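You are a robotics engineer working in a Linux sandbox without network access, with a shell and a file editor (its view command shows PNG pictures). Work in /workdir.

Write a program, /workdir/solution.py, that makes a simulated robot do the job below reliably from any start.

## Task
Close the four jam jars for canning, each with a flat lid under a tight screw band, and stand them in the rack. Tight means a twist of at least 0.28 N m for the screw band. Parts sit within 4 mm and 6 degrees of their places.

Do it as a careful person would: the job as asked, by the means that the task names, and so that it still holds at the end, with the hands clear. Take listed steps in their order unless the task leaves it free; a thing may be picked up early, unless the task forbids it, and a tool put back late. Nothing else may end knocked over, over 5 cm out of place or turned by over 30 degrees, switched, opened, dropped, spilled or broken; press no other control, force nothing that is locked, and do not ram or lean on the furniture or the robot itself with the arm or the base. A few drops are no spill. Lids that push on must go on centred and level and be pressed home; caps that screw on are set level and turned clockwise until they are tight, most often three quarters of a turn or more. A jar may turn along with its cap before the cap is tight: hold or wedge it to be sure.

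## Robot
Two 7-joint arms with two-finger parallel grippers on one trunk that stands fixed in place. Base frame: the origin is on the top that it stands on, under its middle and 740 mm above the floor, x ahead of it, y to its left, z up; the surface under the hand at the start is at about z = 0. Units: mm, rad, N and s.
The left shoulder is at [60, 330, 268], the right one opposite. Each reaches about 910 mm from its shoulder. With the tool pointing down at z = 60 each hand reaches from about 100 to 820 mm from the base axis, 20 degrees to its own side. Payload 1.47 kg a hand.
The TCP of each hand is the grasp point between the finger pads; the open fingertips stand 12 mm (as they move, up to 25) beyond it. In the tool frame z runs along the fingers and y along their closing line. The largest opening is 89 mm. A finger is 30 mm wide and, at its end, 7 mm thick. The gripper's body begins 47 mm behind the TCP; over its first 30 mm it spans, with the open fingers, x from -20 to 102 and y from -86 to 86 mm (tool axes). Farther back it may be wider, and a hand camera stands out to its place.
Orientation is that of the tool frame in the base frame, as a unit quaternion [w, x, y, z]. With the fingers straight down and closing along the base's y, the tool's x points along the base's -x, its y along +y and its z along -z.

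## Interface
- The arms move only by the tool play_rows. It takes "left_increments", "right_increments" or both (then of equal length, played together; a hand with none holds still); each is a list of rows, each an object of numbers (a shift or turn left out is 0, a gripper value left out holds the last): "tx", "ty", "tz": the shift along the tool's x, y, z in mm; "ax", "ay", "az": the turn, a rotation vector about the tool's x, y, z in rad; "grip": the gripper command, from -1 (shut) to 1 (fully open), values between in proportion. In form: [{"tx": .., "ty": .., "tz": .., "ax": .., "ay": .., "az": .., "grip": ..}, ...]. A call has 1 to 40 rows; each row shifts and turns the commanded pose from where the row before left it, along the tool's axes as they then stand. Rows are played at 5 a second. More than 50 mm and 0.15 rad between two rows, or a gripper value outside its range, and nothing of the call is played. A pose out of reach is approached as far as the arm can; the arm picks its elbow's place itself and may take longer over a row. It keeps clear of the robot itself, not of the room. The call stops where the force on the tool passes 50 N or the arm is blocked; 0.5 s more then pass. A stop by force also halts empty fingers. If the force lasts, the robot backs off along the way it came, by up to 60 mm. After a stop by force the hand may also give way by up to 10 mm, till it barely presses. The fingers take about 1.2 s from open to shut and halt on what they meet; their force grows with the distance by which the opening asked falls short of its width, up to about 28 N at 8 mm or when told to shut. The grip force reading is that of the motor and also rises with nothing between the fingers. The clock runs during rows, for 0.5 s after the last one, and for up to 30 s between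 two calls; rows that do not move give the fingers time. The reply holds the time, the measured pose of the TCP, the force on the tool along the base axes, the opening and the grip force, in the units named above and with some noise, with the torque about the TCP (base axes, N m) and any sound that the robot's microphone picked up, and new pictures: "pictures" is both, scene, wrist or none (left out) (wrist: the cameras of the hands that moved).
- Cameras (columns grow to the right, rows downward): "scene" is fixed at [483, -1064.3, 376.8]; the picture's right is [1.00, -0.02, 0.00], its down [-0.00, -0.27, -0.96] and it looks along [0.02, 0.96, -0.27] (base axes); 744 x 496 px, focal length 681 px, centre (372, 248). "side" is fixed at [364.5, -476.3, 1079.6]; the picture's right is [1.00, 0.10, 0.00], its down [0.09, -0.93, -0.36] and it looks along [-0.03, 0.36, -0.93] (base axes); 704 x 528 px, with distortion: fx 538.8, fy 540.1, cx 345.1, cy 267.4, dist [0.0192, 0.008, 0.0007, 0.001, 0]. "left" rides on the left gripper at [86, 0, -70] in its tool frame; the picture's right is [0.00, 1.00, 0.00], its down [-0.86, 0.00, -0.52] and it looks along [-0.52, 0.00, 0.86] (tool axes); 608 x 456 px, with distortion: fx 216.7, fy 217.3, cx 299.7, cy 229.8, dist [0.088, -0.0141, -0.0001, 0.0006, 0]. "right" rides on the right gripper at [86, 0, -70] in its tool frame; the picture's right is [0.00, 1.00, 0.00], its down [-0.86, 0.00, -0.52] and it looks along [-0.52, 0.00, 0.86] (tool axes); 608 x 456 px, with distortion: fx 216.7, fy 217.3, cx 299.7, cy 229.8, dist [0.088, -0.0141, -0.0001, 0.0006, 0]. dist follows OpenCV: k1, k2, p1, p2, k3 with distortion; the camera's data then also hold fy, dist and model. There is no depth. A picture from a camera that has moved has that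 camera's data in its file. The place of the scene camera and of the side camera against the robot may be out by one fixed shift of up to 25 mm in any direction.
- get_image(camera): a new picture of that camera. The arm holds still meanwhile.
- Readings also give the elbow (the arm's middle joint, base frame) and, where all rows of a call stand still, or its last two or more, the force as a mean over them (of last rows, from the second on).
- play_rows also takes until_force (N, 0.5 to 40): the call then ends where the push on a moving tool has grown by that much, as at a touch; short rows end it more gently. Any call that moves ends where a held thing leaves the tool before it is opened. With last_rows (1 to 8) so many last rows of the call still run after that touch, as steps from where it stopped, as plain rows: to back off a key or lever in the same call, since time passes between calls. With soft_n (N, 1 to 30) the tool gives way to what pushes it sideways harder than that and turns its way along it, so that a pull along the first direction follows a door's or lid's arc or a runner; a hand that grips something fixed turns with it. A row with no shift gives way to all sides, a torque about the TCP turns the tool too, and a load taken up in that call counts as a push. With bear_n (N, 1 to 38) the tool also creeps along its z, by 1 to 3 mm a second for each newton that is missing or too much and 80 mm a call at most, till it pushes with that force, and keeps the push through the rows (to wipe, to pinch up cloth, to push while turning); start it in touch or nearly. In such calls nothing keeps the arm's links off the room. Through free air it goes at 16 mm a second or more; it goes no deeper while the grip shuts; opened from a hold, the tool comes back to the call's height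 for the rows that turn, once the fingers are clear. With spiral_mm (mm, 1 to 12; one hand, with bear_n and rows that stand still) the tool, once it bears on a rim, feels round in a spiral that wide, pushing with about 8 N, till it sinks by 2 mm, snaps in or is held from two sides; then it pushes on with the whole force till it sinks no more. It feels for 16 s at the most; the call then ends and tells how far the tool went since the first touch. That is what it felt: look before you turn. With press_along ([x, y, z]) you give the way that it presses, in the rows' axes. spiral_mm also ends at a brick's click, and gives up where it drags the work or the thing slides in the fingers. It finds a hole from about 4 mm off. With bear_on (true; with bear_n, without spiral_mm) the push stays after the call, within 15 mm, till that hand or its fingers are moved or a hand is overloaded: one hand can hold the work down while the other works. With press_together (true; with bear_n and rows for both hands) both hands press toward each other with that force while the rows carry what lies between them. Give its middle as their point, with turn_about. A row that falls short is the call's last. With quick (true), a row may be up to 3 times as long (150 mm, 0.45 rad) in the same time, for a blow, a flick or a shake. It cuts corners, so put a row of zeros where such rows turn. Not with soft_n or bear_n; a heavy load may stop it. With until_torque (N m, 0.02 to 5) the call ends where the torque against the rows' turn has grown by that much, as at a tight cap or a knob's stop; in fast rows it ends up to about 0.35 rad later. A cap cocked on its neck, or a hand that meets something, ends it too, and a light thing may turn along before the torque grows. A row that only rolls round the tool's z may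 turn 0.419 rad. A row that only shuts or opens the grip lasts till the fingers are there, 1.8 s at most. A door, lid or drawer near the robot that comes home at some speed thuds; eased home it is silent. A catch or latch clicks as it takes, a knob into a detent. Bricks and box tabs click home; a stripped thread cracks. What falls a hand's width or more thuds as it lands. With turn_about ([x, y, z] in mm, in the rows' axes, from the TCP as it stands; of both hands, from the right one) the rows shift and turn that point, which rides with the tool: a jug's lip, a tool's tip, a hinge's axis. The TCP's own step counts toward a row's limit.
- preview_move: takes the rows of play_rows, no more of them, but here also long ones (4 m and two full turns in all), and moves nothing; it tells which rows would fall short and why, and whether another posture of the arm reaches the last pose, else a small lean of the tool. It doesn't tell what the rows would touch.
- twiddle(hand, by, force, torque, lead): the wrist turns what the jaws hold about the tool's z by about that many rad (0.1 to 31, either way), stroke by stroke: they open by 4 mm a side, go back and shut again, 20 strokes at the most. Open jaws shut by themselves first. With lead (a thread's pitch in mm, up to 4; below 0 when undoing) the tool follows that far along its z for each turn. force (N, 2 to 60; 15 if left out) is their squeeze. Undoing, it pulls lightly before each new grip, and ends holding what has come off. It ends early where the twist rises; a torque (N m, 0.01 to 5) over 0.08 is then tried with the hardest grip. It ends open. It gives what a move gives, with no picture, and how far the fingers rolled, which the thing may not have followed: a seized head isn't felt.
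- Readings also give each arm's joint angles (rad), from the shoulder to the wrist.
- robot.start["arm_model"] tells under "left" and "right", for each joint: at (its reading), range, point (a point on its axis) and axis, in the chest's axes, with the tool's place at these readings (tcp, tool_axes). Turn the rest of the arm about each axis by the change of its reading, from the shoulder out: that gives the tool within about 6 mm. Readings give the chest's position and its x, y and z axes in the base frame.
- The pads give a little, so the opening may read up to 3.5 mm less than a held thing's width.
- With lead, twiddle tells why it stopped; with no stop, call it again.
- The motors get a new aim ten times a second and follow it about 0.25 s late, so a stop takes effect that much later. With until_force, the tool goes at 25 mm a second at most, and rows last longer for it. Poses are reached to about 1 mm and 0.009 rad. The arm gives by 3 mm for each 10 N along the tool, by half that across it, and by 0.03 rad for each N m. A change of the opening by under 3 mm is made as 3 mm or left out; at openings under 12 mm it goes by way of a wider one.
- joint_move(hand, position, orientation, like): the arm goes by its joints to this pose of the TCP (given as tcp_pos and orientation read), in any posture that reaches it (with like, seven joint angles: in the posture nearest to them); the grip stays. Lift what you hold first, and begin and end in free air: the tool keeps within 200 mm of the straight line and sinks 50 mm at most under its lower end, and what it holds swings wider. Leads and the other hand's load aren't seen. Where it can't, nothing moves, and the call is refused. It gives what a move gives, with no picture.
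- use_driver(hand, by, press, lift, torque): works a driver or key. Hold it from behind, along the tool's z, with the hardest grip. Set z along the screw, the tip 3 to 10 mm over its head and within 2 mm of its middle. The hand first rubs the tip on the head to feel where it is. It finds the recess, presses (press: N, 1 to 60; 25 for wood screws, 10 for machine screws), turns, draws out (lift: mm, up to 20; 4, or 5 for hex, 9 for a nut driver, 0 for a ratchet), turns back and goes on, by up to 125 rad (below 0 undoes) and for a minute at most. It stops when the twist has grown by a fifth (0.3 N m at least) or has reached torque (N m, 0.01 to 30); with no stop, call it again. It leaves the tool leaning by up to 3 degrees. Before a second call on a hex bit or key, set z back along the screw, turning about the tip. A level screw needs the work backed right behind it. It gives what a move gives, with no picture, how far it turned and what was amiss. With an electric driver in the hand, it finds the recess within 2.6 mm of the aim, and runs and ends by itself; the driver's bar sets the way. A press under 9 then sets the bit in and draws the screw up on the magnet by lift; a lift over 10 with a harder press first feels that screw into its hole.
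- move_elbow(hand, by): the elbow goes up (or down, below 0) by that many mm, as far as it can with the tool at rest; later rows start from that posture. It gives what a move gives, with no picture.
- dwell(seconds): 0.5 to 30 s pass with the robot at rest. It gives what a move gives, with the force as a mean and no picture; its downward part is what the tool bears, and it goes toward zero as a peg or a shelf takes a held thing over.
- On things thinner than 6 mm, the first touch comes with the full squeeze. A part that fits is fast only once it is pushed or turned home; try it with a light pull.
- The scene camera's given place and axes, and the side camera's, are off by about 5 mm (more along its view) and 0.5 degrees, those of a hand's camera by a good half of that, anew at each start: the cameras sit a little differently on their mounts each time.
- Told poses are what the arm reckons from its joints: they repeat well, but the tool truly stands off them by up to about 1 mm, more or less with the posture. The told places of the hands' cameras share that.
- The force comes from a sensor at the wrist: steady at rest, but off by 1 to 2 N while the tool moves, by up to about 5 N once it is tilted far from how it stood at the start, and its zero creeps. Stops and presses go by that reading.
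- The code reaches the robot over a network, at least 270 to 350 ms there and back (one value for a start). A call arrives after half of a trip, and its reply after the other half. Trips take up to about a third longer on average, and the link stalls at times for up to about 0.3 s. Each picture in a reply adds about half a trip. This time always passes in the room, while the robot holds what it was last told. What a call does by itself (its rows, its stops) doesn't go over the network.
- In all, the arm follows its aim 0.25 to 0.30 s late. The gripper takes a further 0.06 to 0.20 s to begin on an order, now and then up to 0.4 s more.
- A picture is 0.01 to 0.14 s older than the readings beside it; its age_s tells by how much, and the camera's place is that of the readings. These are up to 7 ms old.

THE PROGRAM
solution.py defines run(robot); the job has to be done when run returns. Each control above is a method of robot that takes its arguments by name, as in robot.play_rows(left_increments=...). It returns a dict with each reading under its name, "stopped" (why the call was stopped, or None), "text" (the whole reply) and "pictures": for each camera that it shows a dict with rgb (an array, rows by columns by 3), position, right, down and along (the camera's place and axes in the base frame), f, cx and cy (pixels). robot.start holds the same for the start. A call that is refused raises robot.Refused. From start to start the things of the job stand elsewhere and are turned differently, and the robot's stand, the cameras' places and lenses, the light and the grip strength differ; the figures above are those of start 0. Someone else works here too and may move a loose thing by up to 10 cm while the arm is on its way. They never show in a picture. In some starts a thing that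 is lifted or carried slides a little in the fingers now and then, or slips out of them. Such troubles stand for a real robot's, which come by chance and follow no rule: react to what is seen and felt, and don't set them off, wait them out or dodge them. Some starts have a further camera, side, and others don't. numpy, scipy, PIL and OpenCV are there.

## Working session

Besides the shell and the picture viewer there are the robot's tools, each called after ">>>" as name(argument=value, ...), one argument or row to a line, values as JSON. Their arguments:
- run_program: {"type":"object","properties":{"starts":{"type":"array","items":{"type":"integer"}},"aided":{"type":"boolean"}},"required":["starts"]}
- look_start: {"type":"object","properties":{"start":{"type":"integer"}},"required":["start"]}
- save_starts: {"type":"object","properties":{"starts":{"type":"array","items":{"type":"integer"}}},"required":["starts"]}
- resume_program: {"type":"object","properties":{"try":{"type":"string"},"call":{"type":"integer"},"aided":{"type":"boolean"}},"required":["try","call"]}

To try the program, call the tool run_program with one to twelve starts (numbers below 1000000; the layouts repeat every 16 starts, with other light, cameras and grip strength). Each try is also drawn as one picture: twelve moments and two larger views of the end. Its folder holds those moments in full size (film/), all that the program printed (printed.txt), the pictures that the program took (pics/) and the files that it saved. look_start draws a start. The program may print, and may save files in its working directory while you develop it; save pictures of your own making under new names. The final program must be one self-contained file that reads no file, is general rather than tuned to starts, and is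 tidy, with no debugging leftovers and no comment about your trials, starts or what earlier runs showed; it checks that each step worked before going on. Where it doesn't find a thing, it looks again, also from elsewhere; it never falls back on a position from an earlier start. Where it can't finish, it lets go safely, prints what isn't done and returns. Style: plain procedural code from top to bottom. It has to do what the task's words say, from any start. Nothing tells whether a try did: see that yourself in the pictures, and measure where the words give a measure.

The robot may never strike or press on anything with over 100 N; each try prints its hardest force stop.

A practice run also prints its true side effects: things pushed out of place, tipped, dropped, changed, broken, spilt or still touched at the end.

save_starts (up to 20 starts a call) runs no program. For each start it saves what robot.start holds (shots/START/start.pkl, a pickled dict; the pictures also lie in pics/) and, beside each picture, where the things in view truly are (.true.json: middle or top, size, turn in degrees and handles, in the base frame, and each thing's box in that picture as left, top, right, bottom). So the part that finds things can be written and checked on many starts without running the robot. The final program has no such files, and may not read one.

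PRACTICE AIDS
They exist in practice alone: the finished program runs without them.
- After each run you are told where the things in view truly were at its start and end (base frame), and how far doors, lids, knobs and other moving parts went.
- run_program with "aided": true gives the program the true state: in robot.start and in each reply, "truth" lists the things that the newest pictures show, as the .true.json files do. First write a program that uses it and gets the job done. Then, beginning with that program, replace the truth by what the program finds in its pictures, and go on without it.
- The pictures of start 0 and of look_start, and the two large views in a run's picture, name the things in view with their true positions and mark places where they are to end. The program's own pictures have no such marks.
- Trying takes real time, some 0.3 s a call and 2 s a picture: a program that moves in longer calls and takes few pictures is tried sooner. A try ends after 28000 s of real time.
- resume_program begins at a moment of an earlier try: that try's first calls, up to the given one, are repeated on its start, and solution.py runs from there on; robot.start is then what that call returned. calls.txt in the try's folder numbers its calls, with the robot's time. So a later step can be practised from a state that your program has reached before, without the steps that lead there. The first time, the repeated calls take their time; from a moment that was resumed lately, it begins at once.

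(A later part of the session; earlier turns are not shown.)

```bash
cd /workdir; cat parts/p60_handle*
```

```text
# ---------------------------------------------------------------- taking and putting

def handle(thing):
    """The kind of part by which a thing is held: a closed jar hangs from its band."""
    return "band" if thing["stage"] >= BANDED else thing["kind"]


def new_hold(thing, lean):
    """How a thing sits in fingers that lean over it: offset is the middle of its top in tool axes."""
    kind, (ahead, _, up) = handle(thing), tool_down(0.0, lean)
    tip = tip_length(2 * RADIUS[kind])
    overlap = tip - DEPTH[kind] - {"jar": 27, "lid": 0, "band": 15}[kind] * abs(np.sin(lean))
    return {"thing": thing, "lean": lean, "offset": tip * UP + overlap * up - 10 * np.sin(lean) * ahead, "fails": 0}


def gripping(hand, kind):
    """Whether the fingers stand as wide as such a thing."""
    return max(2 * RADIUS[kind] - 3.5, SHUT[kind] + 1) < opening_of(hand) < 2 * RADIUS[kind] + 2


def ways_to(hand, purpose, hold, top):
    """Ways to take, put or screw on a thing so that its top is at a place. Each begins with a look."""
    yaws = bearing(top - state["arms"][hand]["shoulder"]) + np.linspace(-2.9, 2.9, 25)
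    axes = np.array([tool_down(yaw, hold["lean"], yaw) for yaw in yaws])
    low = top - axes @ hold["offset"]
    kind, is_jar = handle(hold["thing"]), hold["thing"]["kind"] == "jar"
    high = low * [1, 1, 0] + HOVER[hold["thing"]["kind"]] * UP
    wide, narrow = OPEN[kind], 2 * RADIUS[kind]
    stages = [(high, axes, wide, hold), ((high + 2 * low) / 3, axes, wide, None), (low, axes, wide, None)]
    if purpose != "take":
        stages.insert(0, (high - (80 if is_jar else 50) * heading(yaws), axes, narrow, hold))
    if purpose == "screw":
        axes = np.array([tool_down(yaw) for yaw in yaws])
        stages += [(low - 4 * UP, axes @ turn(angle * UP), narrow, None) for angle in np.linspace(0, STROKE, 13)[1:]]
        stages.append((low * [1, 1, 0] + HOVER["jar"] * UP, stages[-1][1], narrow, None))
    ways = ways_through(hand, stages, resting(OTHER[hand]), top)
    if (not ways or ways[0]["room"] < 12) and top[0] < 200:
        ways += ways_through(hand, stages, resting(OTHER[hand]), top, UNUSUAL)
    return sorted(ways, key=lambda way: way["cost"])


def good_way(hand, purpose, hold, top):
    ways = ways_to(hand, purpose, hold, top)
    return bool(ways) and ways[0]["room"] > 4


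def best_lean(hand, thing):
    """The lean with which a hand best takes a thing and how awkward that is, or None. Failures bring up others."""
    options = []
    for lean in (0.0, 0.2, -0.2, 0.4, -0.4, 0.6, 0.8):
        ways = ways_to(hand, "take", new_hold(thing, lean), thing["top"])
        if ways and ways[0]["room"] > 3:
            options.append((lean, (ways[0]["cost"] - 25).clip(0) / 15 + 2 * abs(lean)))
            if len(options) > thing["tries"] // 2 and options[-1][1] < 2 * abs(lean) + 0.4:
                break
    options.sort(key=lambda option: option[1])
    return options[thing["tries"] // 2 % min(len(options), 3)] if options else None


def can_screw(hand, place):
    return good_way(hand, "screw", new_hold(new_thing("band", place), 0.0), at_height(place, BAND_ON_JAR))


def rows_in_reach(hand, postures):
    """Whether the robot itself sees a way through these postures' poses from where the hand is."""
    places, axes, _ = forward(hand, postures)
    rows = [rows_along(axes[k], places[k + 1] - places[k], turn_vector(axes[k].T @ axes[k + 1]), 1, np.zeros(3))[0]
            for k in range(len(places) - 1)]
    return "fall short" not in call("preview_move", **{hand + "_increments": rows})["text"]


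def enter(hand, ways):
    """Go to the beginning of the best of the ways that the robot accepts. False where there is none."""
    failed = []
    for way in ways:
        if len(failed) < 5 and all(length(way["postures"][0] - posture) > 0.5 for posture in failed):
            if travel(hand, way["postures"][0]) and rows_in_reach(hand, way["postures"]):
                return True
            failed.append(way["postures"][0])
    return False


def approach(hand, purpose, hold, target, top_of):
    """Go and look at a target till the plan fits what is seen. Gives where the held thing's top belongs."""
    rest(OTHER[hand])
    for _ in range(4):
        if not enter(hand, ways_to(hand, purpose, hold, top_of())):
            raise Trouble(f"the {hand} hand cannot get at the place")
        if look(hand, target):
            return top_of()
    raise Trouble("things keep moving")


def weight(hand):
    return -call("dwell", seconds=0.5)[hand + "_mean force"][2]


def lifts_jar(hand, tare):
    """Raise the hand a little and tell by the weight whether a jar comes along."""
    glide(hand, place_of(hand) + 8 * UP, step=3)
    return weight(hand) - tare > JAR_WEIGHT / 2


def take(hand, thing, lean):
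    """Pick a thing up."""
    kind, hold = handle(thing), new_hold(thing, lean)
    thing["tries"] += 1
    if abs(opening_of(hand) - OPEN[kind]) > 3:
        grip(hand, OPEN[kind])
    low = approach(hand, "take", hold, thing, lambda: thing["top"]) - state["aims"][hand][1] @ hold["offset"]
    low[2] = max(low[2], tip_length(2 * RADIUS[kind]) * np.cos(lean) + 15 * abs(np.sin(lean)) - 0.2)
    tare = weight(hand) if thing["kind"] == "jar" else 0
    if not (slide(hand, low + 35 * UP, until_force=6) and slide(hand, low, step=4, until_force=6)):
        if place_of(hand)[2] > low[2] + 2.5:
            raise Trouble(f"the fingers met something above the {thing['kind']}")
        glide(hand, place_of(hand) + 0.7 * UP)
    hold["width"] = grip(hand, SHUT[kind])
    if not gripping(hand, kind):
        raise Trouble(f"the fingers missed the {thing['kind']}")
    hold["offset"] = (thing["top"] - place_of(hand)) @ axes_of(hand) * [1, 0, 1]
    state["holds"][hand], thing["tries"] = hold, 0
    if thing["stage"] >= BANDED:
        lift_by_band(hand, thing, tare)
    else:
        rise(hand, HOVER[thing["kind"]])


def level_load(hand, top):
    """Bring the held thing level above a place. Gives the tool's place with the thing's top right there."""
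    hold, yaw = state["holds"][hand], bearing(state["aims"][hand][1][:, 0])
    axes = tool_down(yaw, hold["lean"], yaw)
    low = top - axes @ hold["offset"]
    glide(hand, at_height(low, place_of(hand)[2]), axes, step=15)
    return low


def lower(hand, top):
    """Let the held thing down at its place till it touches. Gives how much too high it then stands."""
    hold, low = state["holds"][hand], level_load(hand, top)
    axes = state["aims"][hand][1]
    foot = hold["offset"] - HEIGHT[hold["thing"]["kind"]] * axes[2]
    if slide(hand, low + 9 * UP, step=5, until_force=4):
        drift = (place_of(hand) - low + (axes_of(hand) - axes) @ foot) * [1, 1, 0]
        if slide(hand, low - drift - 9 * UP, step=1.4, until_force=3.5):
            raise Trouble(f"there is nothing under the {hold['thing']['kind']}")
    return place_of(hand)[2] - low[2]


def touch_down(hand, way):
    """Let the held thing sink straight down, by no more than a given way, till it rests on something."""
    if slide(hand, place_of(hand) - way * UP, step=1.5, until_force=3.5):
        raise Trouble("there is nothing to set the load on")


def resting_side(hand, unloaded):
    """The side on which the held thing rests on something, from the torque under a light push."""
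    glide(hand, place_of(hand) - 0.8 * UP)
    side = np.cross(UP, np.subtract(state["reading"][hand + "_torque"], unloaded))
    return side / max(length(side), 0.04)


def let_go(hand):
    """Open the fingers and lift them clear."""
    hold = state["holds"][hand]
    hold["thing"]["top"] = place_of(hand) + axes_of(hand) @ hold["offset"]
    state["holds"][hand] = None
    grip(hand, OPEN[handle(hold["thing"])])
    rise(hand, max(HOVER["lid"], hold["thing"]["top"][2] + 75))


def grip_anew(hand, hold, back=0.0):
    """Let go of a band that is borne from below, roll back, and take it again squarely."""
    place, axes = state["aims"][hand]
    top = place + axes @ (hold["offset"] * [1, 0, 1])
    state["holds"][hand] = None
    grip(hand, OPEN["band"])
    glide(hand, top + DEPTH["band"] * UP, tool_down(bearing(axes[:, 0])))
    if back:
        screw(hand, -back, 0.0, 0.3, np.zeros(3))
    hold.update(lean=0.0, offset=DEPTH["band"] * UP, width=grip(hand, SHUT["band"]))
    state["holds"][hand] = hold
    if not gripping(hand, "band"):
        raise Trouble("the fingers missed the band")


def square_up(hand):
    """Take a band that is borne from below anew if it has shifted in the fingers."""
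    hold = state["holds"][hand]
    if abs(hold["lean"]) > 0.025 or length((hold["offset"] - DEPTH["band"] * UP)[::2]) > 2.5:
        grip_anew(hand, hold)


def seat(hand, target, top_of, purpose, leeway):
    """Lower the held thing into its place, looking and aiming anew where it catches. False where it stays out.

    A band that seems to stand too high but lifts its jar has found the thread after all.
    """
    hold, shift = state["holds"][hand], np.zeros(3)
    for _ in range(4):
        top = approach(hand, purpose, hold, target, top_of)
        tare, unloaded = weight(hand), state["reading"][hand + "_torque"]
        if abs(lower(hand, top + shift)) < leeway:
            return True
        shift = 0.7 * shift + NUDGE[hold["thing"]["kind"]] * resting_side(hand, unloaded)
        if lifts_jar(hand, tare):
            touch_down(hand, 20)
            hold["offset"][2] = place_of(hand)[2] - top[2]
            return True
        rise(hand, HOVER[hold["thing"]["kind"]])
    return False


def free_spots():
    """Roomy places on the table, which reaches at least as far as what stands on it; the handiest first."""
    shoulders = [state["arms"][hand]["shoulder"] for hand in HANDS]
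    feet = np.vstack([shoulders, placed(state["leaflet"], SHEET[:2]), state["footprints"]])
    spots = np.array(list(itertools.product(range(0, 800, 15), range(-600, 601, 15), [0.0])))
    spots = spots[Delaunay(feet[:, :2]).find_simplex(spots[:, :2]) >= 0]
    gaps = np.minimum(clutter_gap(spots), length(spots) - 130)
    reaches = np.array([apart(spots, shoulder) for shoulder in shoulders])
    merits = (np.minimum(gaps, 80) + 0.3 * np.minimum(clutter_gap(spots + 170 * UP), 130)
              - 0.5 * (reaches - 620).clip(0).sum(0) - (300 - reaches).clip(0).sum(0))
    chosen = []
    for k in np.argsort(-merits):
        if gaps[k] > 45 and len(chosen) < 8 and all(apart(spots[k], spot) > 55 for spot in chosen):
            chosen.append(spots[k])
    return chosen


def set_aside(hand):
    """Put the held thing down where, if possible, both hands can work on it."""
    hold = state["holds"][hand]
    thing = hold["thing"]
    height = JAR_TOPS[thing["stage"]] if thing["kind"] == "jar" else HEIGHT[thing["kind"]]
    best, most = None, -1
    for spot in free_spots():
        top = at_height(spot, height)
        if most < 3 and good_way(hand, "put", hold, top):
            able = [can_screw(h, top) if handle(thing) == "jar" else good_way(h, "take", new_hold(thing, 0.0), top)
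                    for h in (hand, OTHER[hand])]
            if able[0] + 2 * able[1] > most:
                best, most = top, able[0] + 2 * able[1]
    if best is None:
        raise Trouble(f"there is no room to put the {thing['kind']} down")
    approach(hand, "put", hold, None, lambda: best)
    if clutter_gap(at_height(best, 0)) < 38 or lower(hand, best) > 10:
        state["stands"].append((at_height(best, HEIGHT["band"]), 20))
        raise Trouble(f"the place for the {thing['kind']} is not free")
    let_go(hand)
    thing.update(top=at_height(thing["top"], height), shifts=thing["shifts"] + 1)


def handovers(hand):
    """Ways for a hand to hold its part out sideways, each with ways for the other hand to come at it head-on."""
    taker, hold = OTHER[hand], state["holds"][hand]
    kind = hold["thing"]["kind"]
    middles = np.array(list(itertools.product(range(260, 561, 75), range(-225, 226, 75), (280.0, 380.0))))
    costs = apart(middles, np.array([400, 0, 0])) - 3 * np.minimum(clutter_gap(middles), 200)
    for middle, skew in itertools.product(middles[np.argsort(costs)[:30]], (0.0, 0.5, -0.5)):
        side = MIRROR[hand] * np.pi / 2 + skew
        along, axes = heading(side), tool_down(side, np.pi / 2 + hold["lean"], side)[None]
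        giving = ways_through(hand, [(middle - axes @ hold["offset"] - back * along, axes, OPEN[kind], hold)
                                     for back in (0, 70)], resting(taker))
        if giving and giving[0]["room"] > 8:
            axes = np.array([tool_down(side, np.pi / 2, side + np.pi) @ turn(roll * UP) for roll in (-np.pi / 2, np.pi / 2)])
            balls, radii, links = arm_balls(hand, giving[0]["postures"][0], OPEN[kind])
            taking = ways_through(taker, [(middle - back * axes[:, :, 2], axes, OPEN[kind], None) for back in (110, 20)],
                                  (balls[:, links < 7], radii[links < 7]))
            if taking and taking[0]["room"] > 8:
                yield giving[:1], taking[:2]


def turn_over(hand):
    """Pass a part that lay upside down to the other hand, which takes it from the far side."""
    taker, hold = OTHER[hand], state["holds"][hand]
    kind, new = hold["thing"]["kind"], new_hold(hold["thing"], 0.0)
    grip(taker, OPEN[kind])
    for giving, taking in itertools.islice(handovers(hand), 5):
        rest(taker)
        if enter(hand, giving) and enter(taker, taking):
            break
    else:
        raise Trouble("the hands cannot meet")
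    outside, axes = state["aims"][taker]
    top = place_of(hand) + axes_of(hand) @ hold["offset"] - HEIGHT[kind] * axes[:, 2]
    if slide(taker, top - axes @ new["offset"], step=5, until_force=6):
        new["width"] = grip(taker, SHUT[kind])
    if not gripping(taker, kind):
        grip(taker, OPEN[kind])
        glide(taker, outside, axes, step=15)
        raise Trouble(f"the {taker} hand missed the {kind}")
    state["holds"].update({hand: None, taker: new})
    hold["thing"]["upturned"] = False
    grip(hand, OPEN[kind])
    glide(hand, place_of(hand) + 70 * axes[:, 2], step=15)
```

```bash
cd /workdir; cat parts/p70_job* parts/p90_run*
```

```text
# ---------------------------------------------------------------- closing a jar

def put_lid(hand, jar):
    """Lay the held lid on the jar's mouth and see that it lies in the middle."""
    if not seat(hand, jar, lambda: at_height(jar["top"], LID_ON_JAR), "put", 5.5):
        raise Trouble("the lid does not go down onto its jar")
    mouth = at_height(jar["top"], LID_ON_JAR)
    forget(state["holds"][hand]["thing"])
    jar.update(stage=LIDDED, top=mouth)
    let_go(hand)
    pinpoint(snap(hand), jar)
    jar["skew"] = jar["top"] - mouth
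    jar["askew"] = length(jar["skew"]) > min(2.5 + jar["fails"] / 2, 3.5)
    if jar["askew"]:
        raise Trouble("the lid lies off centre")


def lift_lid(hand, jar, lean):
    """Take a lid that does not sit well off its jar again."""
    lid = new_thing("lid", jar["top"])
    take(hand, lid, lean)
    state["things"].append(lid)
    jar.update(stage=BARE, top=at_height(jar["top"] - jar["skew"], JAR_TOPS[BARE]), skew=np.zeros(3))


def run_band_down(hand, jar):
    """Set the held band on the jar, turn it into the thread under a light push and lift the jar by it."""
    hold, tare = state["holds"][hand], weight(hand)
    if not seat(hand, jar, lambda: at_height(jar["top"] - 0.6 * jar["skew"].clip(-2, 2), BAND_ON_JAR), "screw", 2.5):
        jar["askew"] = True
        raise Trouble("the band does not go down over the lid")
    forget(hold["thing"])
    hold.update(thing=jar, fails=0)
    jar.update(stage=BANDED, top=at_height(jar["top"], JAR_TOPS[BANDED]), skew=np.zeros(3))
    square_up(hand)
    glide(hand, place_of(hand) - 2 * UP, tool_down(bearing(axes_of(hand)[:, 0])))
    screw(hand, STROKE, 0.8 * PITCH * STROKE / (2 * np.pi), 0.2, hold["offset"], until_torque=0.2)
    hold["lean"] = 0.0
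    lift_by_band(hand, jar, tare)


def lift_by_band(hand, jar, tare):
    """Lift the band; the weight tells whether its thread has taken the jar along."""
    if not lifts_jar(hand, tare):
        state["holds"][hand]["thing"] = new_thing("band", jar["top"])
        jar.update(stage=LIDDED, top=at_height(jar["top"], LID_ON_JAR))
        raise Trouble("the band has not taken the thread")
    rise(hand, HOVER["jar"])


def meetings(hand):
    """Plans for where a hand waits with its jar, how it turns the band, and how the other comes to hold the glass."""
    holder, hold = OTHER[hand], state["holds"][hand]
    tops = np.array(list(itertools.product(range(240, 561, 60), range(-300, 301, 60), (240.0, 290.0))))
    costs = ((400 - apart(tops, state["arms"][hand]["shoulder"])).clip(0) + 2 * tops[:, 2]
             + np.abs(apart(tops, state["arms"][holder]["shoulder"]) - 560) - 3 * np.minimum(clutter_gap(tops), 150))
    costs += 120 * min(hold["thing"]["fails"], 3) * chance.random(len(tops))
    for tried, top in enumerate(tops[np.argsort(costs)[:70]]):
        yaws = bearing(top - state["arms"][hand]["shoulder"]) + np.linspace(2.0, 2.9, 4)
        axes = np.array([tool_down(yaw) for yaw in yaws])
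        places = top - axes @ hold["offset"]
        turning = ways_through(hand, [(places, axes @ turn(angle * UP), OPEN["band"], hold)
                                      for angle in np.linspace(0, STROKE, 13)], resting(holder))
        if not turning or turning[0]["room"] < 4:
            continue
        sides = bearing(top - state["arms"][holder]["shoulder"]) + np.linspace(-2.0, 2.0, 21)
        axes = np.array([tool_down(side + np.pi, 1.4, side) for side in sides])
        places = top - HOLD_BELOW * UP - 8 * heading(sides)
        middles, radii, links = arm_balls(hand, turning[0]["postures"], OPEN["band"])
        holding = ways_through(holder, [(places - back * axes[:, :, 2], axes, FULL_OPENING, None) for back in (75, 35, 0)],
                               (middles, radii - ARM_GAP * (links == 7)))
        holding = [way for way in holding if way["room"] > 4 and np.abs(way["postures"][:, 5]).min() > 0.3]
        there = turning[0]["postures"][0]
        for way, aside in itertools.product(holding[:8 if tried < 30 else 1], (0.0, 0.8)):
            wait = there - aside * np.eye(7)[0]
            ends, waiting = np.array([state["rests"][holder], way["postures"][0]]), arm_balls(hand, wait, 61, hold)
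            if (clearances(hand, wait, 61, hold, resting(holder)).min() > 10
                    and leg_is_clear(hand, np.array([wait, there]), arm_balls(holder, ends[1], FULL_OPENING))
                    and (leg_is_clear(holder, ends, waiting) if tried < 30 else find_route(holder, *ends, waiting) is not None)):
                yield wait, turning[0], way
                break


def meet(hand):
    """Bring the held jar in front of the other hand's open fingers. Gives the posture from which it came there."""
    holder = OTHER[hand]
    rest(holder)
    if opening_of(holder) < FULL_OPENING - 3:
        grip(holder, FULL_OPENING)
    for wait, turning, holding in itertools.islice(meetings(hand), 5):
        if travel(hand, wait) and enter(holder, [holding]) and enter(hand, [turning]):
            return wait
        rest(holder)
    raise Trouble("the hands cannot meet")


def twist_of(hand):
    """The torque with which the band resists being turned clockwise, as a mean over a few readings."""
    readings = [state["reading"]] + [call("dwell", seconds=0.5) for _ in range(2)]
    return np.mean([reading[hand + "_torque"][2] for reading in readings])


def twist_home(hand, zero):
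    """Turn the band of a jar that is held fast till it is tight. Gives the greatest twist that it bore."""
    hold, greatest = state["holds"][hand], 0.0
    for _ in range(3):
        first, part = bearing(axes_of(hand)[:, 0]), STROKE / 3 - 0.15
        if not all(screw(hand, part, PITCH * part / (2 * np.pi), 0.037, hold["offset"], until_torque=0.15)
                   for _ in range(3)):
            loaded = 0
            for _ in range(12):
                screw(hand, 0.025, 0.0, 0.013, hold["offset"])
                if state["reading"][hand + "_torque"][2] - zero > 0.1:
                    greatest = max(greatest, twist_of(hand) - zero)
                    loaded += 1
                if greatest > 1.45 * TIGHT or loaded == 5:
                    break
        if greatest > 1.2 * TIGHT:
            break
        grip_anew(hand, hold, (first + 0.2 - bearing(axes_of(hand)[:, 0])) % (2 * np.pi) - 0.2)
    return greatest


def tighten(hand):
    """Give the glass to the other hand to hold, and twist the band tight."""
    holder, hold, wait = OTHER[hand], state["holds"][hand], meet(hand)
    top = place_of(hand) + axes_of(hand) @ hold["offset"]
    look(hand, None)
    if abs(hold["lean"]) > SLIGHT:
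        raise Trouble("the jar has tilted in the fingers")
    level_load(hand, top)
    zero, (outside, axes) = twist_of(hand), state["aims"][holder]
    glass = place_of(hand) + axes_of(hand) @ (hold["offset"] * [1, 0, 1]) - HOLD_BELOW * UP
    try:
        if not slide(holder, glass - 8 * heading(bearing(axes[:, 2])), step=5, until_force=6):
            raise Trouble("the holding hand met the jar too early")
        grip(holder, SHUT["jar"])
        if not gripping(holder, "jar"):
            raise Trouble("the holding hand missed the jar")
        square_up(hand)
        twist = twist_home(hand, zero)
    finally:
        if gripping(holder, "jar") and not gripping(hand, "band"):
            grip_anew(hand, hold)
        grip(holder, FULL_OPENING)
        slide(holder, outside, axes, step=15)
    if twist < 1.05 * TIGHT:
        raise Trouble(f"the band bore only {twist:.2f} N m")
    hold["thing"]["stage"], hold["fails"] = TIGHTENED, 0
    if abs(wait[0] - joints(hand)[0]) > 0.4:
        travel(hand, wait)


def free_ring(hand, hold):
    """An empty ring that the hand reaches, as far from the other arm as can be, or None."""
    rings = [k for k in range(len(RINGS)) if all(apart(ring_top(k), thing["top"]) > 45 for thing in lying())]
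    rings.sort(key=lambda k: -apart(ring_top(k), state["arms"][OTHER[hand]]["shoulder"]))
    return next((k for k in rings if good_way(hand, "put", hold, ring_top(k))), None)


def stow(hand, ring):
    """Stand the held jar in a ring of the rack and see that it stands there."""
    jar = state["holds"][hand]["thing"]
    if not seat(hand, "rack", lambda: ring_top(ring), "put", 5.0):
        raise Trouble("the jar does not go down into its ring")
    let_go(hand)
    look(hand, jar)
    if length(jar["top"] - ring_top(ring)) > 8:
        raise Trouble("the jar does not stand in its ring")
    jar.update(stage=RACKED, ring=ring, top=ring_top(ring))


# ---------------------------------------------------------------- the job

def can_add(hand, hold, jar):
    """Whether a hand that holds a lid or a band in this way can put it on the jar."""
    if hold["thing"]["kind"] == "lid":
        return good_way(hand, "put", hold, jar["top"])
    return abs(hold["lean"]) < SLIGHT and can_screw(hand, jar["top"])


def use_load(hand):
    """Do the next step with what the hand holds; where it cannot, put that down to be taken anew."""
    hold = state["holds"][hand]
    thing = state["busy"] = hold["thing"]
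    if hold["fails"] % 3 == 2 and thing["kind"] != "lid":
        return set_aside(hand)
    if thing["upturned"]:
        return turn_over(hand)
    for jar in sorted(lying("jar"), key=lambda jar: (jar["fails"], jar is not state["jar"])):
        if NEXT_PART.get(jar["stage"]) == thing["kind"] and not jar["askew"] and can_add(hand, hold, jar):
            state["busy"] = jar
            return put_lid(hand, jar) if thing["kind"] == "lid" else run_band_down(hand, jar)
    if thing["stage"] == BANDED and abs(hold["lean"]) < SLIGHT:
        return tighten(hand)
    ring = free_ring(hand, hold) if thing["stage"] == TIGHTENED else None
    return set_aside(hand) if ring is None else stow(hand, ring)


def takers(thing):
    """The hands that can take a thing, each with the lean that it needs and how awkward that is."""
    leans = {hand: best_lean(hand, thing) for hand in HANDS}
    return [(hand, lean[0], lean[1] + abs(apart(thing["top"], state["arms"][hand]["shoulder"]) - 450) / 1000
             + thing["tries"] // 2 * chance.random()) for hand, lean in leans.items() if lean]


def open_jars():
    """The jars on which there is something to do, and for which the next part is at hand."""
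    return [jar for jar in lying("jar") if jar["stage"] != RACKED and lying(NEXT_PART.get(jar["stage"]))]


def take_next():
    """Pick up the next part for a jar, or else what has to be moved so that part and jar come together."""
    first = min((jar["fails"] // 2, -jar["stage"]) for jar in open_jars())
    jars = [(jar, [hand for hand in HANDS if can_screw(hand, jar["top"])])
            for jar in open_jars() if (jar["fails"] // 2, -jar["stage"]) == first]
    jar, workers = min(jars, key=lambda entry: (entry[0] is not state["jar"], len(entry[1])))
    state["jar"] = state["busy"] = jar
    options = takers(new_thing("lid", jar["top"])) if jar["askew"] and jar["stage"] == LIDDED else []
    jar["askew"] = False
    if options:
        hand, lean, _ = min(options, key=lambda option: option[2])
        return lift_lid(hand, jar, lean)
    if jar["stage"] < BANDED:
        kind = NEXT_PART[jar["stage"]]
        for part in lying(kind) if workers else []:
            able = takers(part)
            for hand, lean, effort in able:
                direct = (good_way(hand, "put", new_hold(part, lean), jar["top"]) if kind == "lid"
                          else hand in workers and not lean)
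                if direct or kind == "band":
                    cost = (0 if direct else 3 + 2 * part["shifts"]) + 0.5 * sum(not other[1] for other in able)
                    options.append((cost + effort + 2 * part["fails"], hand, part, lean))
    if not options or min(option[0] for option in options) > 8:
        for hand, lean, effort in takers(jar):
            stuck = jar["stage"] >= BANDED and free_ring(hand, new_hold(jar, lean)) is None
            options.append((8 + effort + 4 * jar["shifts"] + 2 * stuck, hand, jar, lean))
    if not options:
        raise Trouble("neither hand can get at a jar")
    _, hand, thing, lean = min(options, key=lambda option: option[0])
    state["busy"] = thing
    return take(hand, thing, lean)


def note_dropped(hand):
    """Note where a thing that has left the fingers is to be looked for; a part may have landed on its jar."""
    thing, state["holds"][hand] = state["holds"][hand]["thing"], None
    thing.update(top=at_height(place_of(hand), levels(thing)[-1]), found=False)
    for jar in lying("jar"):
        if NEXT_PART.get(jar["stage"]) == thing["kind"] and apart(jar["top"], thing["top"]) < 15:
            forget(thing)
            jar.update(stage=jar["stage"] + 1, found=False, askew=thing["kind"] == "lid")


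def make_safe():
    """See what the hands still hold, and lift them clear."""
    call("dwell", seconds=0.5)
    for hand in sorted(HANDS, key=lambda hand: bool(state["holds"][hand])):
        hold = state["holds"][hand]
        state["aims"][hand] = (place_of(hand), axes_of(hand))
        if hold:
            hold["width"] = grip(hand, SHUT[handle(hold["thing"])])
            hold["fails"] += 1
            if not gripping(hand, handle(hold["thing"])):
                note_dropped(hand)
        if not state["holds"][hand] and opening_of(hand) < OPEN["lid"] - 3:
            grip(hand, OPEN["band"])
        rise(hand, HOVER["jar"], 10)


def work():
    """Carry on with the job from where it stands till nothing more can be done."""
    make_safe()
    survey([] if state["rests"] else learn_room())
    for _ in range(60):
        if loaded_hands():
            use_load(loaded_hands()[0])
        elif missing() and state["searches"] < SEARCHES:
            search_again()
        elif open_jars():
            take_next()
        else:
            return check_rack()
    raise Trouble("the job makes no headway")


def leave(robot):
    """Put down whatever is still held, clear the hands and tell what is not done."""
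    for attempt in range(4):
        try:
            make_safe()
            for hand in loaded_hands():
                if attempt < 3:
                    set_aside(hand)
                else:
                    touch_down(hand, place_of(hand)[2])
                    let_go(hand)
            break
        except (Trouble, robot.Refused) as trouble:
            print("While clearing the hands:", trouble)
    if len(racked()) < len(RINGS):
        print(f"Not done: {len(RINGS) - len(racked())} of the jars are not closed tight and standing in the rack.")
    else:
        print("All four jars are closed tight and stand in the rack.")


def run(robot):
    state.clear()
    state.update(robot=robot, reading=robot.start, arms={hand: read_arm(robot.start, hand) for hand in HANDS},
                 post=string_balls(POST_CAPSULES), holds=dict.fromkeys(HANDS), mounts={}, rests={}, stands=[],
                 things=[new_thing(kind, np.zeros(3), False) for kind in RADIUS for _ in RINGS], footprints=[],
                 leaflet=None, wall=None, rack=None, rack_found=False, searches=0, jar=None, busy=None)
    state["aims"] = {hand: (place_of(hand), axes_of(hand)) for hand in HANDS}
    for _ in range(PATIENCE):
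        try:
            work()
            break
        except (Trouble, robot.Refused) as trouble:
            print("A step went wrong:", trouble)
            if state["busy"]:
                state["busy"]["fails"] += 1
    leave(robot)
```

```bash
cd /workdir; cat parts/p20_kin* parts/p25_clear*
```

```text
# ---------------------------------------------------------------- arm model

def link_motions(points, axes, angles):
    """Turn and shift of each link, from the base out, for each row of joint angles."""
    spin = np.tile(np.eye(3), (len(angles), 1, 1))
    shift = np.zeros((len(angles), 3))
    motions = [(spin, shift)]
    for point, axis, angle in zip(points, axes, angles.T):
        step = turn(angle[:, None] * axis)
        shift = shift + np.einsum("nij,nj->ni", spin, point - step @ point)
        spin = spin @ step
        motions.append((spin, shift))
    return motions


def string_balls(capsules):
    """Rows of (link, x, y, z, radius) that fill the capsules."""
    balls = []
    for link, a, b, radius in capsules:
        count = int(np.ceil(length(np.subtract(a, b)) / radius)) + 1
        balls += [(link, *middle, radius) for middle in np.linspace(a, b, count)]
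    return np.array(balls)


def read_arm(start, hand):
    """The arm's joints, tool and links as they stand with all joints at zero."""
    model = start["arm_model"][hand]
    chest = np.array(start["chest position"])
    points = np.array(model["point"]) + chest
    axes = np.array(model["axis"]) / length(np.array(model["axis"]))[:, None]
    motions = [(spin[0], shift[0]) for spin, shift in link_motions(points, axes, -np.array([model["at"]]))]
    spin, shift = motions[7]
    balls = string_balls(ARM_CAPSULES)
    balls[:, 1:4] = balls[:, 1:4] * [1, MIRROR[hand], 1] + points[0]
    return {
        "points": np.array([s @ point + t for (s, t), point in zip(motions, points)]),
        "axes": np.array([s @ axis for (s, _), axis in zip(motions, axes)]),
        "tcp": spin @ (np.array(model["tcp"]) + chest) + shift,
        "tool": turn(turn_vector(spin @ np.array(model["tool_axes"]).T)),
        "range": np.array(model["range"]),
        "shoulder": points[0],
        "balls": balls,
    }


def forward(hand, angles):
    """TCP places, tool axes and link motions for rows of joint angles."""
    arm = state["arms"][hand]
    motions = link_motions(arm["points"], arm["axes"], np.atleast_2d(angles))
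    spin, shift = motions[7]
    return spin @ arm["tcp"] + shift, spin @ arm["tool"], motions


def solve(hand, places, axes, seeds):
    """Joint angles near the seeds for the poses, and whether each of them reaches its pose."""
    arm = state["arms"][hand]
    angles = np.array(np.atleast_2d(seeds), float)
    lever = 300.0
    for _ in range(25):
        tcp, tool, motions = forward(hand, angles)
        error = np.hstack([(places - tcp) / lever, turn_vector(axes @ tool.transpose(0, 2, 1))])
        if np.abs(error).max() < 1e-4:
            break
        columns = []
        for (spin, shift), point, axis in zip(motions, arm["points"], arm["axes"]):
            along = spin @ axis
            columns.append(np.hstack([np.cross(along, tcp - spin @ point - shift) / lever, along]))
        jacobian = np.stack(columns, 2)
        square = jacobian @ jacobian.transpose(0, 2, 1) + 1e-3 * np.eye(6)
        step = (jacobian.transpose(0, 2, 1) @ np.linalg.solve(square, error[..., None]))[..., 0]
        angles += step / np.maximum(1, np.abs(step).max(1, keepdims=True) / 0.3)
    return angles, np.abs(error).max(1) < 2e-3


def elbow_up(hand, places, axes, swings=0.0, rolls=0.0):
    """Postures that come close to the poses, as seeds: the elbow swung from straight up, the forearm rolled."""
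    arm = state["arms"][hand]
    upper, fore = arm["points"][3] - arm["points"][1], arm["points"][5] - arm["points"][3]
    offset, _, tool_length = np.abs(arm["tcp"] - arm["points"][5])
    side = np.sign(np.cos(rolls))
    offset = side * offset
    wrist = places - tool_length * axes[:, :, 2] - arm["shoulder"]
    out = heading(bearing(wrist))
    pitch = np.arctan2((axes[:, :, 2] * out).sum(1), -axes[:, 2, 2]).clip(-0.7, 1.4)
    radius, height = length(wrist[:, :2]) - offset * np.cos(pitch), wrist[:, 2] - offset * np.sin(pitch)
    a, b, c = length(upper), length(fore), np.hypot(radius, height)
    rise = np.arccos(np.clip((a * a + c * c - b * b) / (2 * a * c), -1, 1))
    bend = np.arccos(np.clip((c * c - a * a - b * b) / (2 * a * b), -1, 1))
    angles = np.zeros((len(places), 7))
    angles[:, 0] = MIRROR[hand] * bearing(wrist) - 0.7 * swings
    angles[:, 2], angles[:, 4] = swings, rolls - 0.4 * swings
    angles[:, 1] = np.arctan2(radius, height) - rise - np.arctan2(upper[0], upper[2])
    angles[:, 3] = bend + np.arctan2(upper[0], upper[2]) - np.arctan2(fore[0], fore[2])
    angles[:, 5] = side * (np.pi - pitch - angles[:, 1] - angles[:, 3])
    rest = forward(hand, angles)[1].transpose(0, 2, 1) @ axes
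    angles[:, 6] = MIRROR[hand] * np.arctan2(rest[:, 1, 0] - rest[:, 0, 1], rest[:, 0, 0] + rest[:, 1, 1])
    return angles


def joint_room(hand, angles):
    """How far the postures are from a joint's end or from a stretched elbow."""
    low, high = state["arms"][hand]["range"].T
    return np.minimum(np.minimum(angles - low, high - angles).min(-1), angles[..., 3] - 0.55)


def hand_balls(opening):
    """Balls round the gripper and its camera, in tool axes."""
    half, tip = opening / 2, tip_length(opening)
    capsules = [(7, (3, -28, -66), (3, 28, -66), 27), (7, (0, -16, -110), (0, 16, -110), 38),
                (7, (91, 0, -77), (91, 0, -77), 21), (7, (50, 0, -112), (70, 0, -98), 13)]
    for side in (-1, 1):
        capsules += [(7, (-10, side * (half + 4), tip - 6), (10, side * (half + 4), tip - 6), 6),
                     (7, (-8, side * (half + 8), tip - 22), (8, side * (half + 8), tip - 22), 9),
                     (7, (0, side * (half + 16), tip - 45), (0, side * (half + 34), tip - 73), 14),
                     (7, (-44, side * 9, -87), (-44, side * 9, -102), 21)]
    return string_balls(capsules)


def load_balls(hold):
    """Balls round the edges of a held thing, in tool axes. They count as link 8."""
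    up = tool_down(0.0, hold["lean"])[2]
    across = np.cross([0, 1, 0], up)
    kind = hold["thing"]["kind"]
    size = 10.0 if kind == "jar" else 7.0
    ring = (RADIUS[kind] + 1 - size) * heading(np.arange(10) * np.pi / 5)[:, :2] @ [across, (0, 1, 0)]
    depths = (15, 42, BAND_HOME - size) if kind == "jar" else (HEIGHT[kind] / 2,)
    return np.array([(8, *(hold["offset"] - depth * up + point), size) for depth in depths for point in ring])


def arm_balls(hand, angles, opening, hold=None):
    """Middles, radii and link numbers of the balls round an arm and what it holds."""
    tcp, tool, motions = forward(hand, angles)
    links, gripper = state["arms"][hand]["balls"], hand_balls(opening)
    if hold:
        gripper = np.vstack([gripper, load_balls(hold)])
    middles = [links[links[:, 0] == link, 1:4] @ spin.transpose(0, 2, 1) + shift[:, None]
               for link, (spin, shift) in enumerate(motions)]
    middles.append(gripper[:, 1:4] @ tool.transpose(0, 2, 1) + tcp[:, None])
    balls = np.vstack([links, gripper])
    return np.concatenate(middles, 1), balls[:, 4], balls[:, 0]


def balls_now(hand):
    return arm_balls(hand, joints(hand), opening_of(hand), state["holds"][hand])

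# ---------------------------------------------------------------- what is known of the things

def new_thing(kind, top, found=True):
    """The record of a thing. For a jar, skew is how far its lid lies off its middle.

    It counts the steps with it that failed, the tries in a row to take it, and how often it was set aside.
    """
    return {"kind": kind, "stage": BARE, "top": top, "found": found, "upturned": False,
            "skew": np.zeros(3), "askew": False, "fails": 0, "tries": 0, "shifts": 0}


def forget(thing):
    state["things"] = [known for known in state["things"] if known is not thing]


def lying(kind=None):
    """The things, of one kind or of all, that have been found and are in neither hand."""
    return [thing for thing in state["things"] if kind in (None, thing["kind"]) and thing["found"]
            and not any(hold and hold["thing"] is thing for hold in state["holds"].values())]


def loaded_hands():
    return [hand for hand in HANDS if state["holds"][hand]]


def missing():
    return [thing for thing in state["things"] if not thing["found"]]


def racked():
    return [jar for jar in lying("jar") if jar["stage"] == RACKED]


# ---------------------------------------------------------------- keeping clear

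def seen_from(pose, points):
    """Coordinates of points in the axes of a body that stands at (x, y, yaw)."""
    offset = points - at_height(pose, 0)
    return offset @ heading(pose[2]), offset @ heading(pose[2] + np.pi / 2), offset[..., 2]


def beyond(*gaps):
    return np.sqrt(sum(np.maximum(gap, 0) ** 2 for gap in gaps))


def clutter_gap(points, visited=None):
    """Distance of points from all that stands on the table, but for the thing at the visited place."""
    x, y, z = seen_from(state["leaflet"], points)
    slope = (SHEET[3] - SHEET[0]) / length(SHEET[3] - SHEET[0])
    in_front = slope[1] * z - slope[2] * (y - SHEET[0, 1])
    gaps = [beyond(np.abs(x) - SHEET[1, 0], np.max([in_front, np.abs(y) + SHEET[0, 1], z - SHEET[2, 2]], 0)) - 12]
    if state["rack"] is not None:
        x, y, z = seen_from(state["rack"], points)
        gaps += [beyond(np.abs(x) - 80, np.abs(y) - 80, z - RING_TOP), beyond(np.abs(x) - 115, np.abs(y) - 33, z - 53)]
    drums = [(thing["top"], RADIUS[thing["kind"]]) for thing in lying() + missing()] + state["stands"]
    gaps += [beyond(apart(points, top) - radius, points[..., 2] - top[2])
             for top, radius in drums if visited is None or apart(top, visited) > 20]
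    return np.min(gaps, 0)


def ball_gap(middles, radii, other_middles, other_radii):
    """For each posture, the least distance between its balls and a fixed set of balls."""
    gaps = cdist(middles.reshape(-1, 3), other_middles.reshape(-1, 3)).reshape(*middles.shape[:2], -1, len(other_radii))
    return ((gaps - other_radii).min((2, 3)) - radii).min(1)


def clearances(hand, angles, opening, hold, other, visited=None):
    """For each posture, its room toward the things, wall, table, own links, post, other arm and joint ends."""
    middles, radii, links = arm_balls(hand, angles, opening, hold)
    outer, inner = links >= 6, links <= 3
    own = length(middles[:, outer, None] - middles[:, None, inner]) - radii[outer, None] - radii[inner]
    middles, radii, links = middles[:, links > 0], radii[links > 0], links[links > 0]
    margins = np.where(links < 7, 4.0, 0.0)
    lifted = (radii > 10) | (visited is None)
    normal, distance = state["wall"]
    return np.stack([(clutter_gap(middles, visited) - radii - margins).min(1),
                     (distance - middles @ normal - radii - 3 * (4 - margins)).min(1),
                     (middles[..., 2] - radii)[:, lifted].min(1),
                     own.min((1, 2)) - 15,
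                     ball_gap(middles, radii + 2 * margins, state["post"][:, 1:4], state["post"][:, 4]),
                     ball_gap(middles, radii, *other[:2]) - ARM_GAP,
                     150 * (joint_room(hand, np.atleast_2d(angles)) - 0.04)], 1)


def crowding(rooms):
    return 60 * np.exp(-rooms.clip(-20) / 10).sum(-1)


def ways_through(hand, stages, other, visited=None, variants=USUAL):
    """Clear ways through stages (places, axes, opening, hold) that each offer the same choices.

    A way is a choice with the arm's posture at each stage. The best way comes first.
    """
    places, axes = stages[0][:2]
    choices = np.tile(np.arange(len(places)), len(variants))
    seeds = elbow_up(hand, places[choices], axes[choices], *np.repeat(variants, len(places), 0).T)
    postures, rooms = seeds[:, None], np.full((len(choices), 1), np.inf)
    keep = length(places - 247 * axes[:, :, 2] - state["arms"][hand]["shoulder"])[choices] < 740
    for places, axes, opening, hold in stages:
        choices, postures, rooms = choices[keep], postures[keep], rooms[keep]
        if not len(choices):
            return []
        angles, keep = solve(hand, places[choices], axes[choices], postures[:, -1])
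        postures = np.concatenate([postures, angles[:, None]], 1)
        rooms = np.minimum(rooms, clearances(hand, angles, opening, hold, other, visited))
        keep &= rooms.min(1) > 0
    first = postures[:, 1]
    costs = (crowding(rooms) + np.abs(postures[:, 1:, [2, 4]]).max(1) @ [3, 6] + np.abs(first[:, 6])
             + 2 * np.abs(first - joints(hand)).max(1))
    return [{"choice": choices[k], "postures": postures[k, 1:], "room": rooms[k].min(), "cost": costs[k]}
            for k in np.argsort(costs) if keep[k]]


def upright(hand, places, rolls):
    """Postures with the tool straight down and the camera turned by rolls from outward, and which are in reach."""
    yaws = bearing(places - state["arms"][hand]["shoulder"]) + rolls
    axes = np.array([tool_down(yaw) for yaw in yaws])
    return solve(hand, places, axes, elbow_up(hand, places, axes))


def waypoints(hand, ends, other):
    """Clear postures above the two ends of a route and spread over the table."""
    places, axes, _ = forward(hand, ends)
    shifts = np.array([(x, y, z) for x, y in ((0, 0), (110, 0), (-110, 0), (0, 110), (0, -110)) for z in (50, 130, 230)])
    near, reached = solve(hand, (places[:, None] + shifts).reshape(-1, 3), axes.repeat(len(shifts), 0),
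                          ends.repeat(len(shifts), 0))
    fan = np.array([at_height(state["arms"][hand]["shoulder"] + radius * heading(angle), z)
                    for radius in (280, 400, 530) for angle in np.arange(-1.6, 1.7, 0.4) for z in (240, 400)])
    wide, wide_reached = upright(hand, fan, 0.0)
    wide[:, 6] = np.resize([*ends[:, 6], ends[:, 6].mean(), 0, ends[:, 6].mean()], len(wide))
    postures = np.vstack([near[reached], wide[wide_reached]])
    return postures[clearances(hand, postures, opening_of(hand), state["holds"][hand], other).min(1) > 14]


def leg_is_clear(hand, ends, other, route_ends=None):
    """Whether a joint move keeps its distance, stays near the straight line and carries a jar upright."""
    hold = state["holds"][hand]
    count = int(length((ends[1] - ends[0]) * [30, 30, 20, 20, 12, 12, 6])) + 4
    angles = np.linspace(*ends, count)
    places, axes, _ = forward(hand, angles)
    if (length(places - np.linspace(places[0], places[-1], count)).max() > 170
            or places[:, 2].min() < places[[0, -1], 2].min() - 35
            or hold and hold["thing"]["kind"] == "jar" and (axes[:, 2] @ axes[0, 2]).min() < 0.99):
        return False
    rooms = clearances(hand, np.vstack([ends if route_ends is None else route_ends, angles]), opening_of(hand), hold, other)
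    return (rooms > np.minimum(12, rooms[:2].min(0) - 2)).all()


def feelers(hand, ends, other):
    """Postures reached by short clear moves out from the two ends of a route, till the two sets meet."""
    trees = [[ends[0]], [ends[1]]]
    for _ in range(700):
        aim = chance.uniform(ends.min(0) - 0.6, ends.max(0) + 0.6)
        for tree in trees:
            near = min(tree, key=lambda posture: length((posture - aim) * JOINT_WEIGHTS))
            for posture in np.linspace(near, aim, int(length((aim - near) * JOINT_WEIGHTS) / 0.35) + 2)[1:]:
                if not leg_is_clear(hand, np.array([near, posture]), other, ends):
                    break
                near = posture
                tree.append(near)
            met, aim = length(near - aim) < 1e-6, near
        if met:
            return np.vstack(trees)
        trees.reverse()
    return ends[:0]


def find_route(hand, start, goal, other, barred=()):
    """Postures that lead to the goal by clear joint moves, leaving out legs that were refused, or None."""
    ends = np.array([start, goal])
    for cramped in (False, True):
        between = feelers(hand, ends, other) if cramped else waypoints(hand, ends, other)
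        nodes = np.vstack([ends, between])
        costs = cdist(nodes * JOINT_WEIGHTS, nodes * JOINT_WEIGHTS) ** (1 + cramped) + 0.5
        for a, b in barred:
            costs[np.ix_(length(nodes - a) < 0.3, length(nodes - b) < 0.3)] = np.inf
        tested = set()
        while len(tested) < 300:
            before = dijkstra(costs, indices=0, return_predecessors=True)[1]
            route = [1]
            while route[0] > 0:
                route.insert(0, before[route[0]])
            if route[0] < 0:
                break
            legs = set(zip(route, route[1:])) - tested
            if not legs:
                return nodes[route[1:]]
            tested |= legs
            for a, b in legs:
                if not leg_is_clear(hand, nodes[[a, b]], other, ends):
                    costs[a, b] = np.inf
    return None


def find_rest(hand):
    """A folded posture in which the arm is out of the other's way."""
    shoulder = state["arms"][hand]["shoulder"]
    places = np.array([at_height(shoulder + radius * heading(angle), z) for radius in (230, 280)
                       for angle in np.arange(-1.4, 1.5, 0.1) for z in (340, 420)])
    angles, reached = upright(hand, places, 0.0)
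    base = state["arms"][OTHER[hand]]["balls"][:1]
    rooms = clearances(hand, angles, FULL_OPENING, None, (base[:, 1:4], base[:, 4]))
    merit = 0.2 * places[:, 2] - 0.1 * places[:, 0] - np.abs(places[:, 1] - 1.45 * shoulder[1]) - 2 * crowding(rooms)
    return angles[np.where(reached, merit, -np.inf).argmax()]
```

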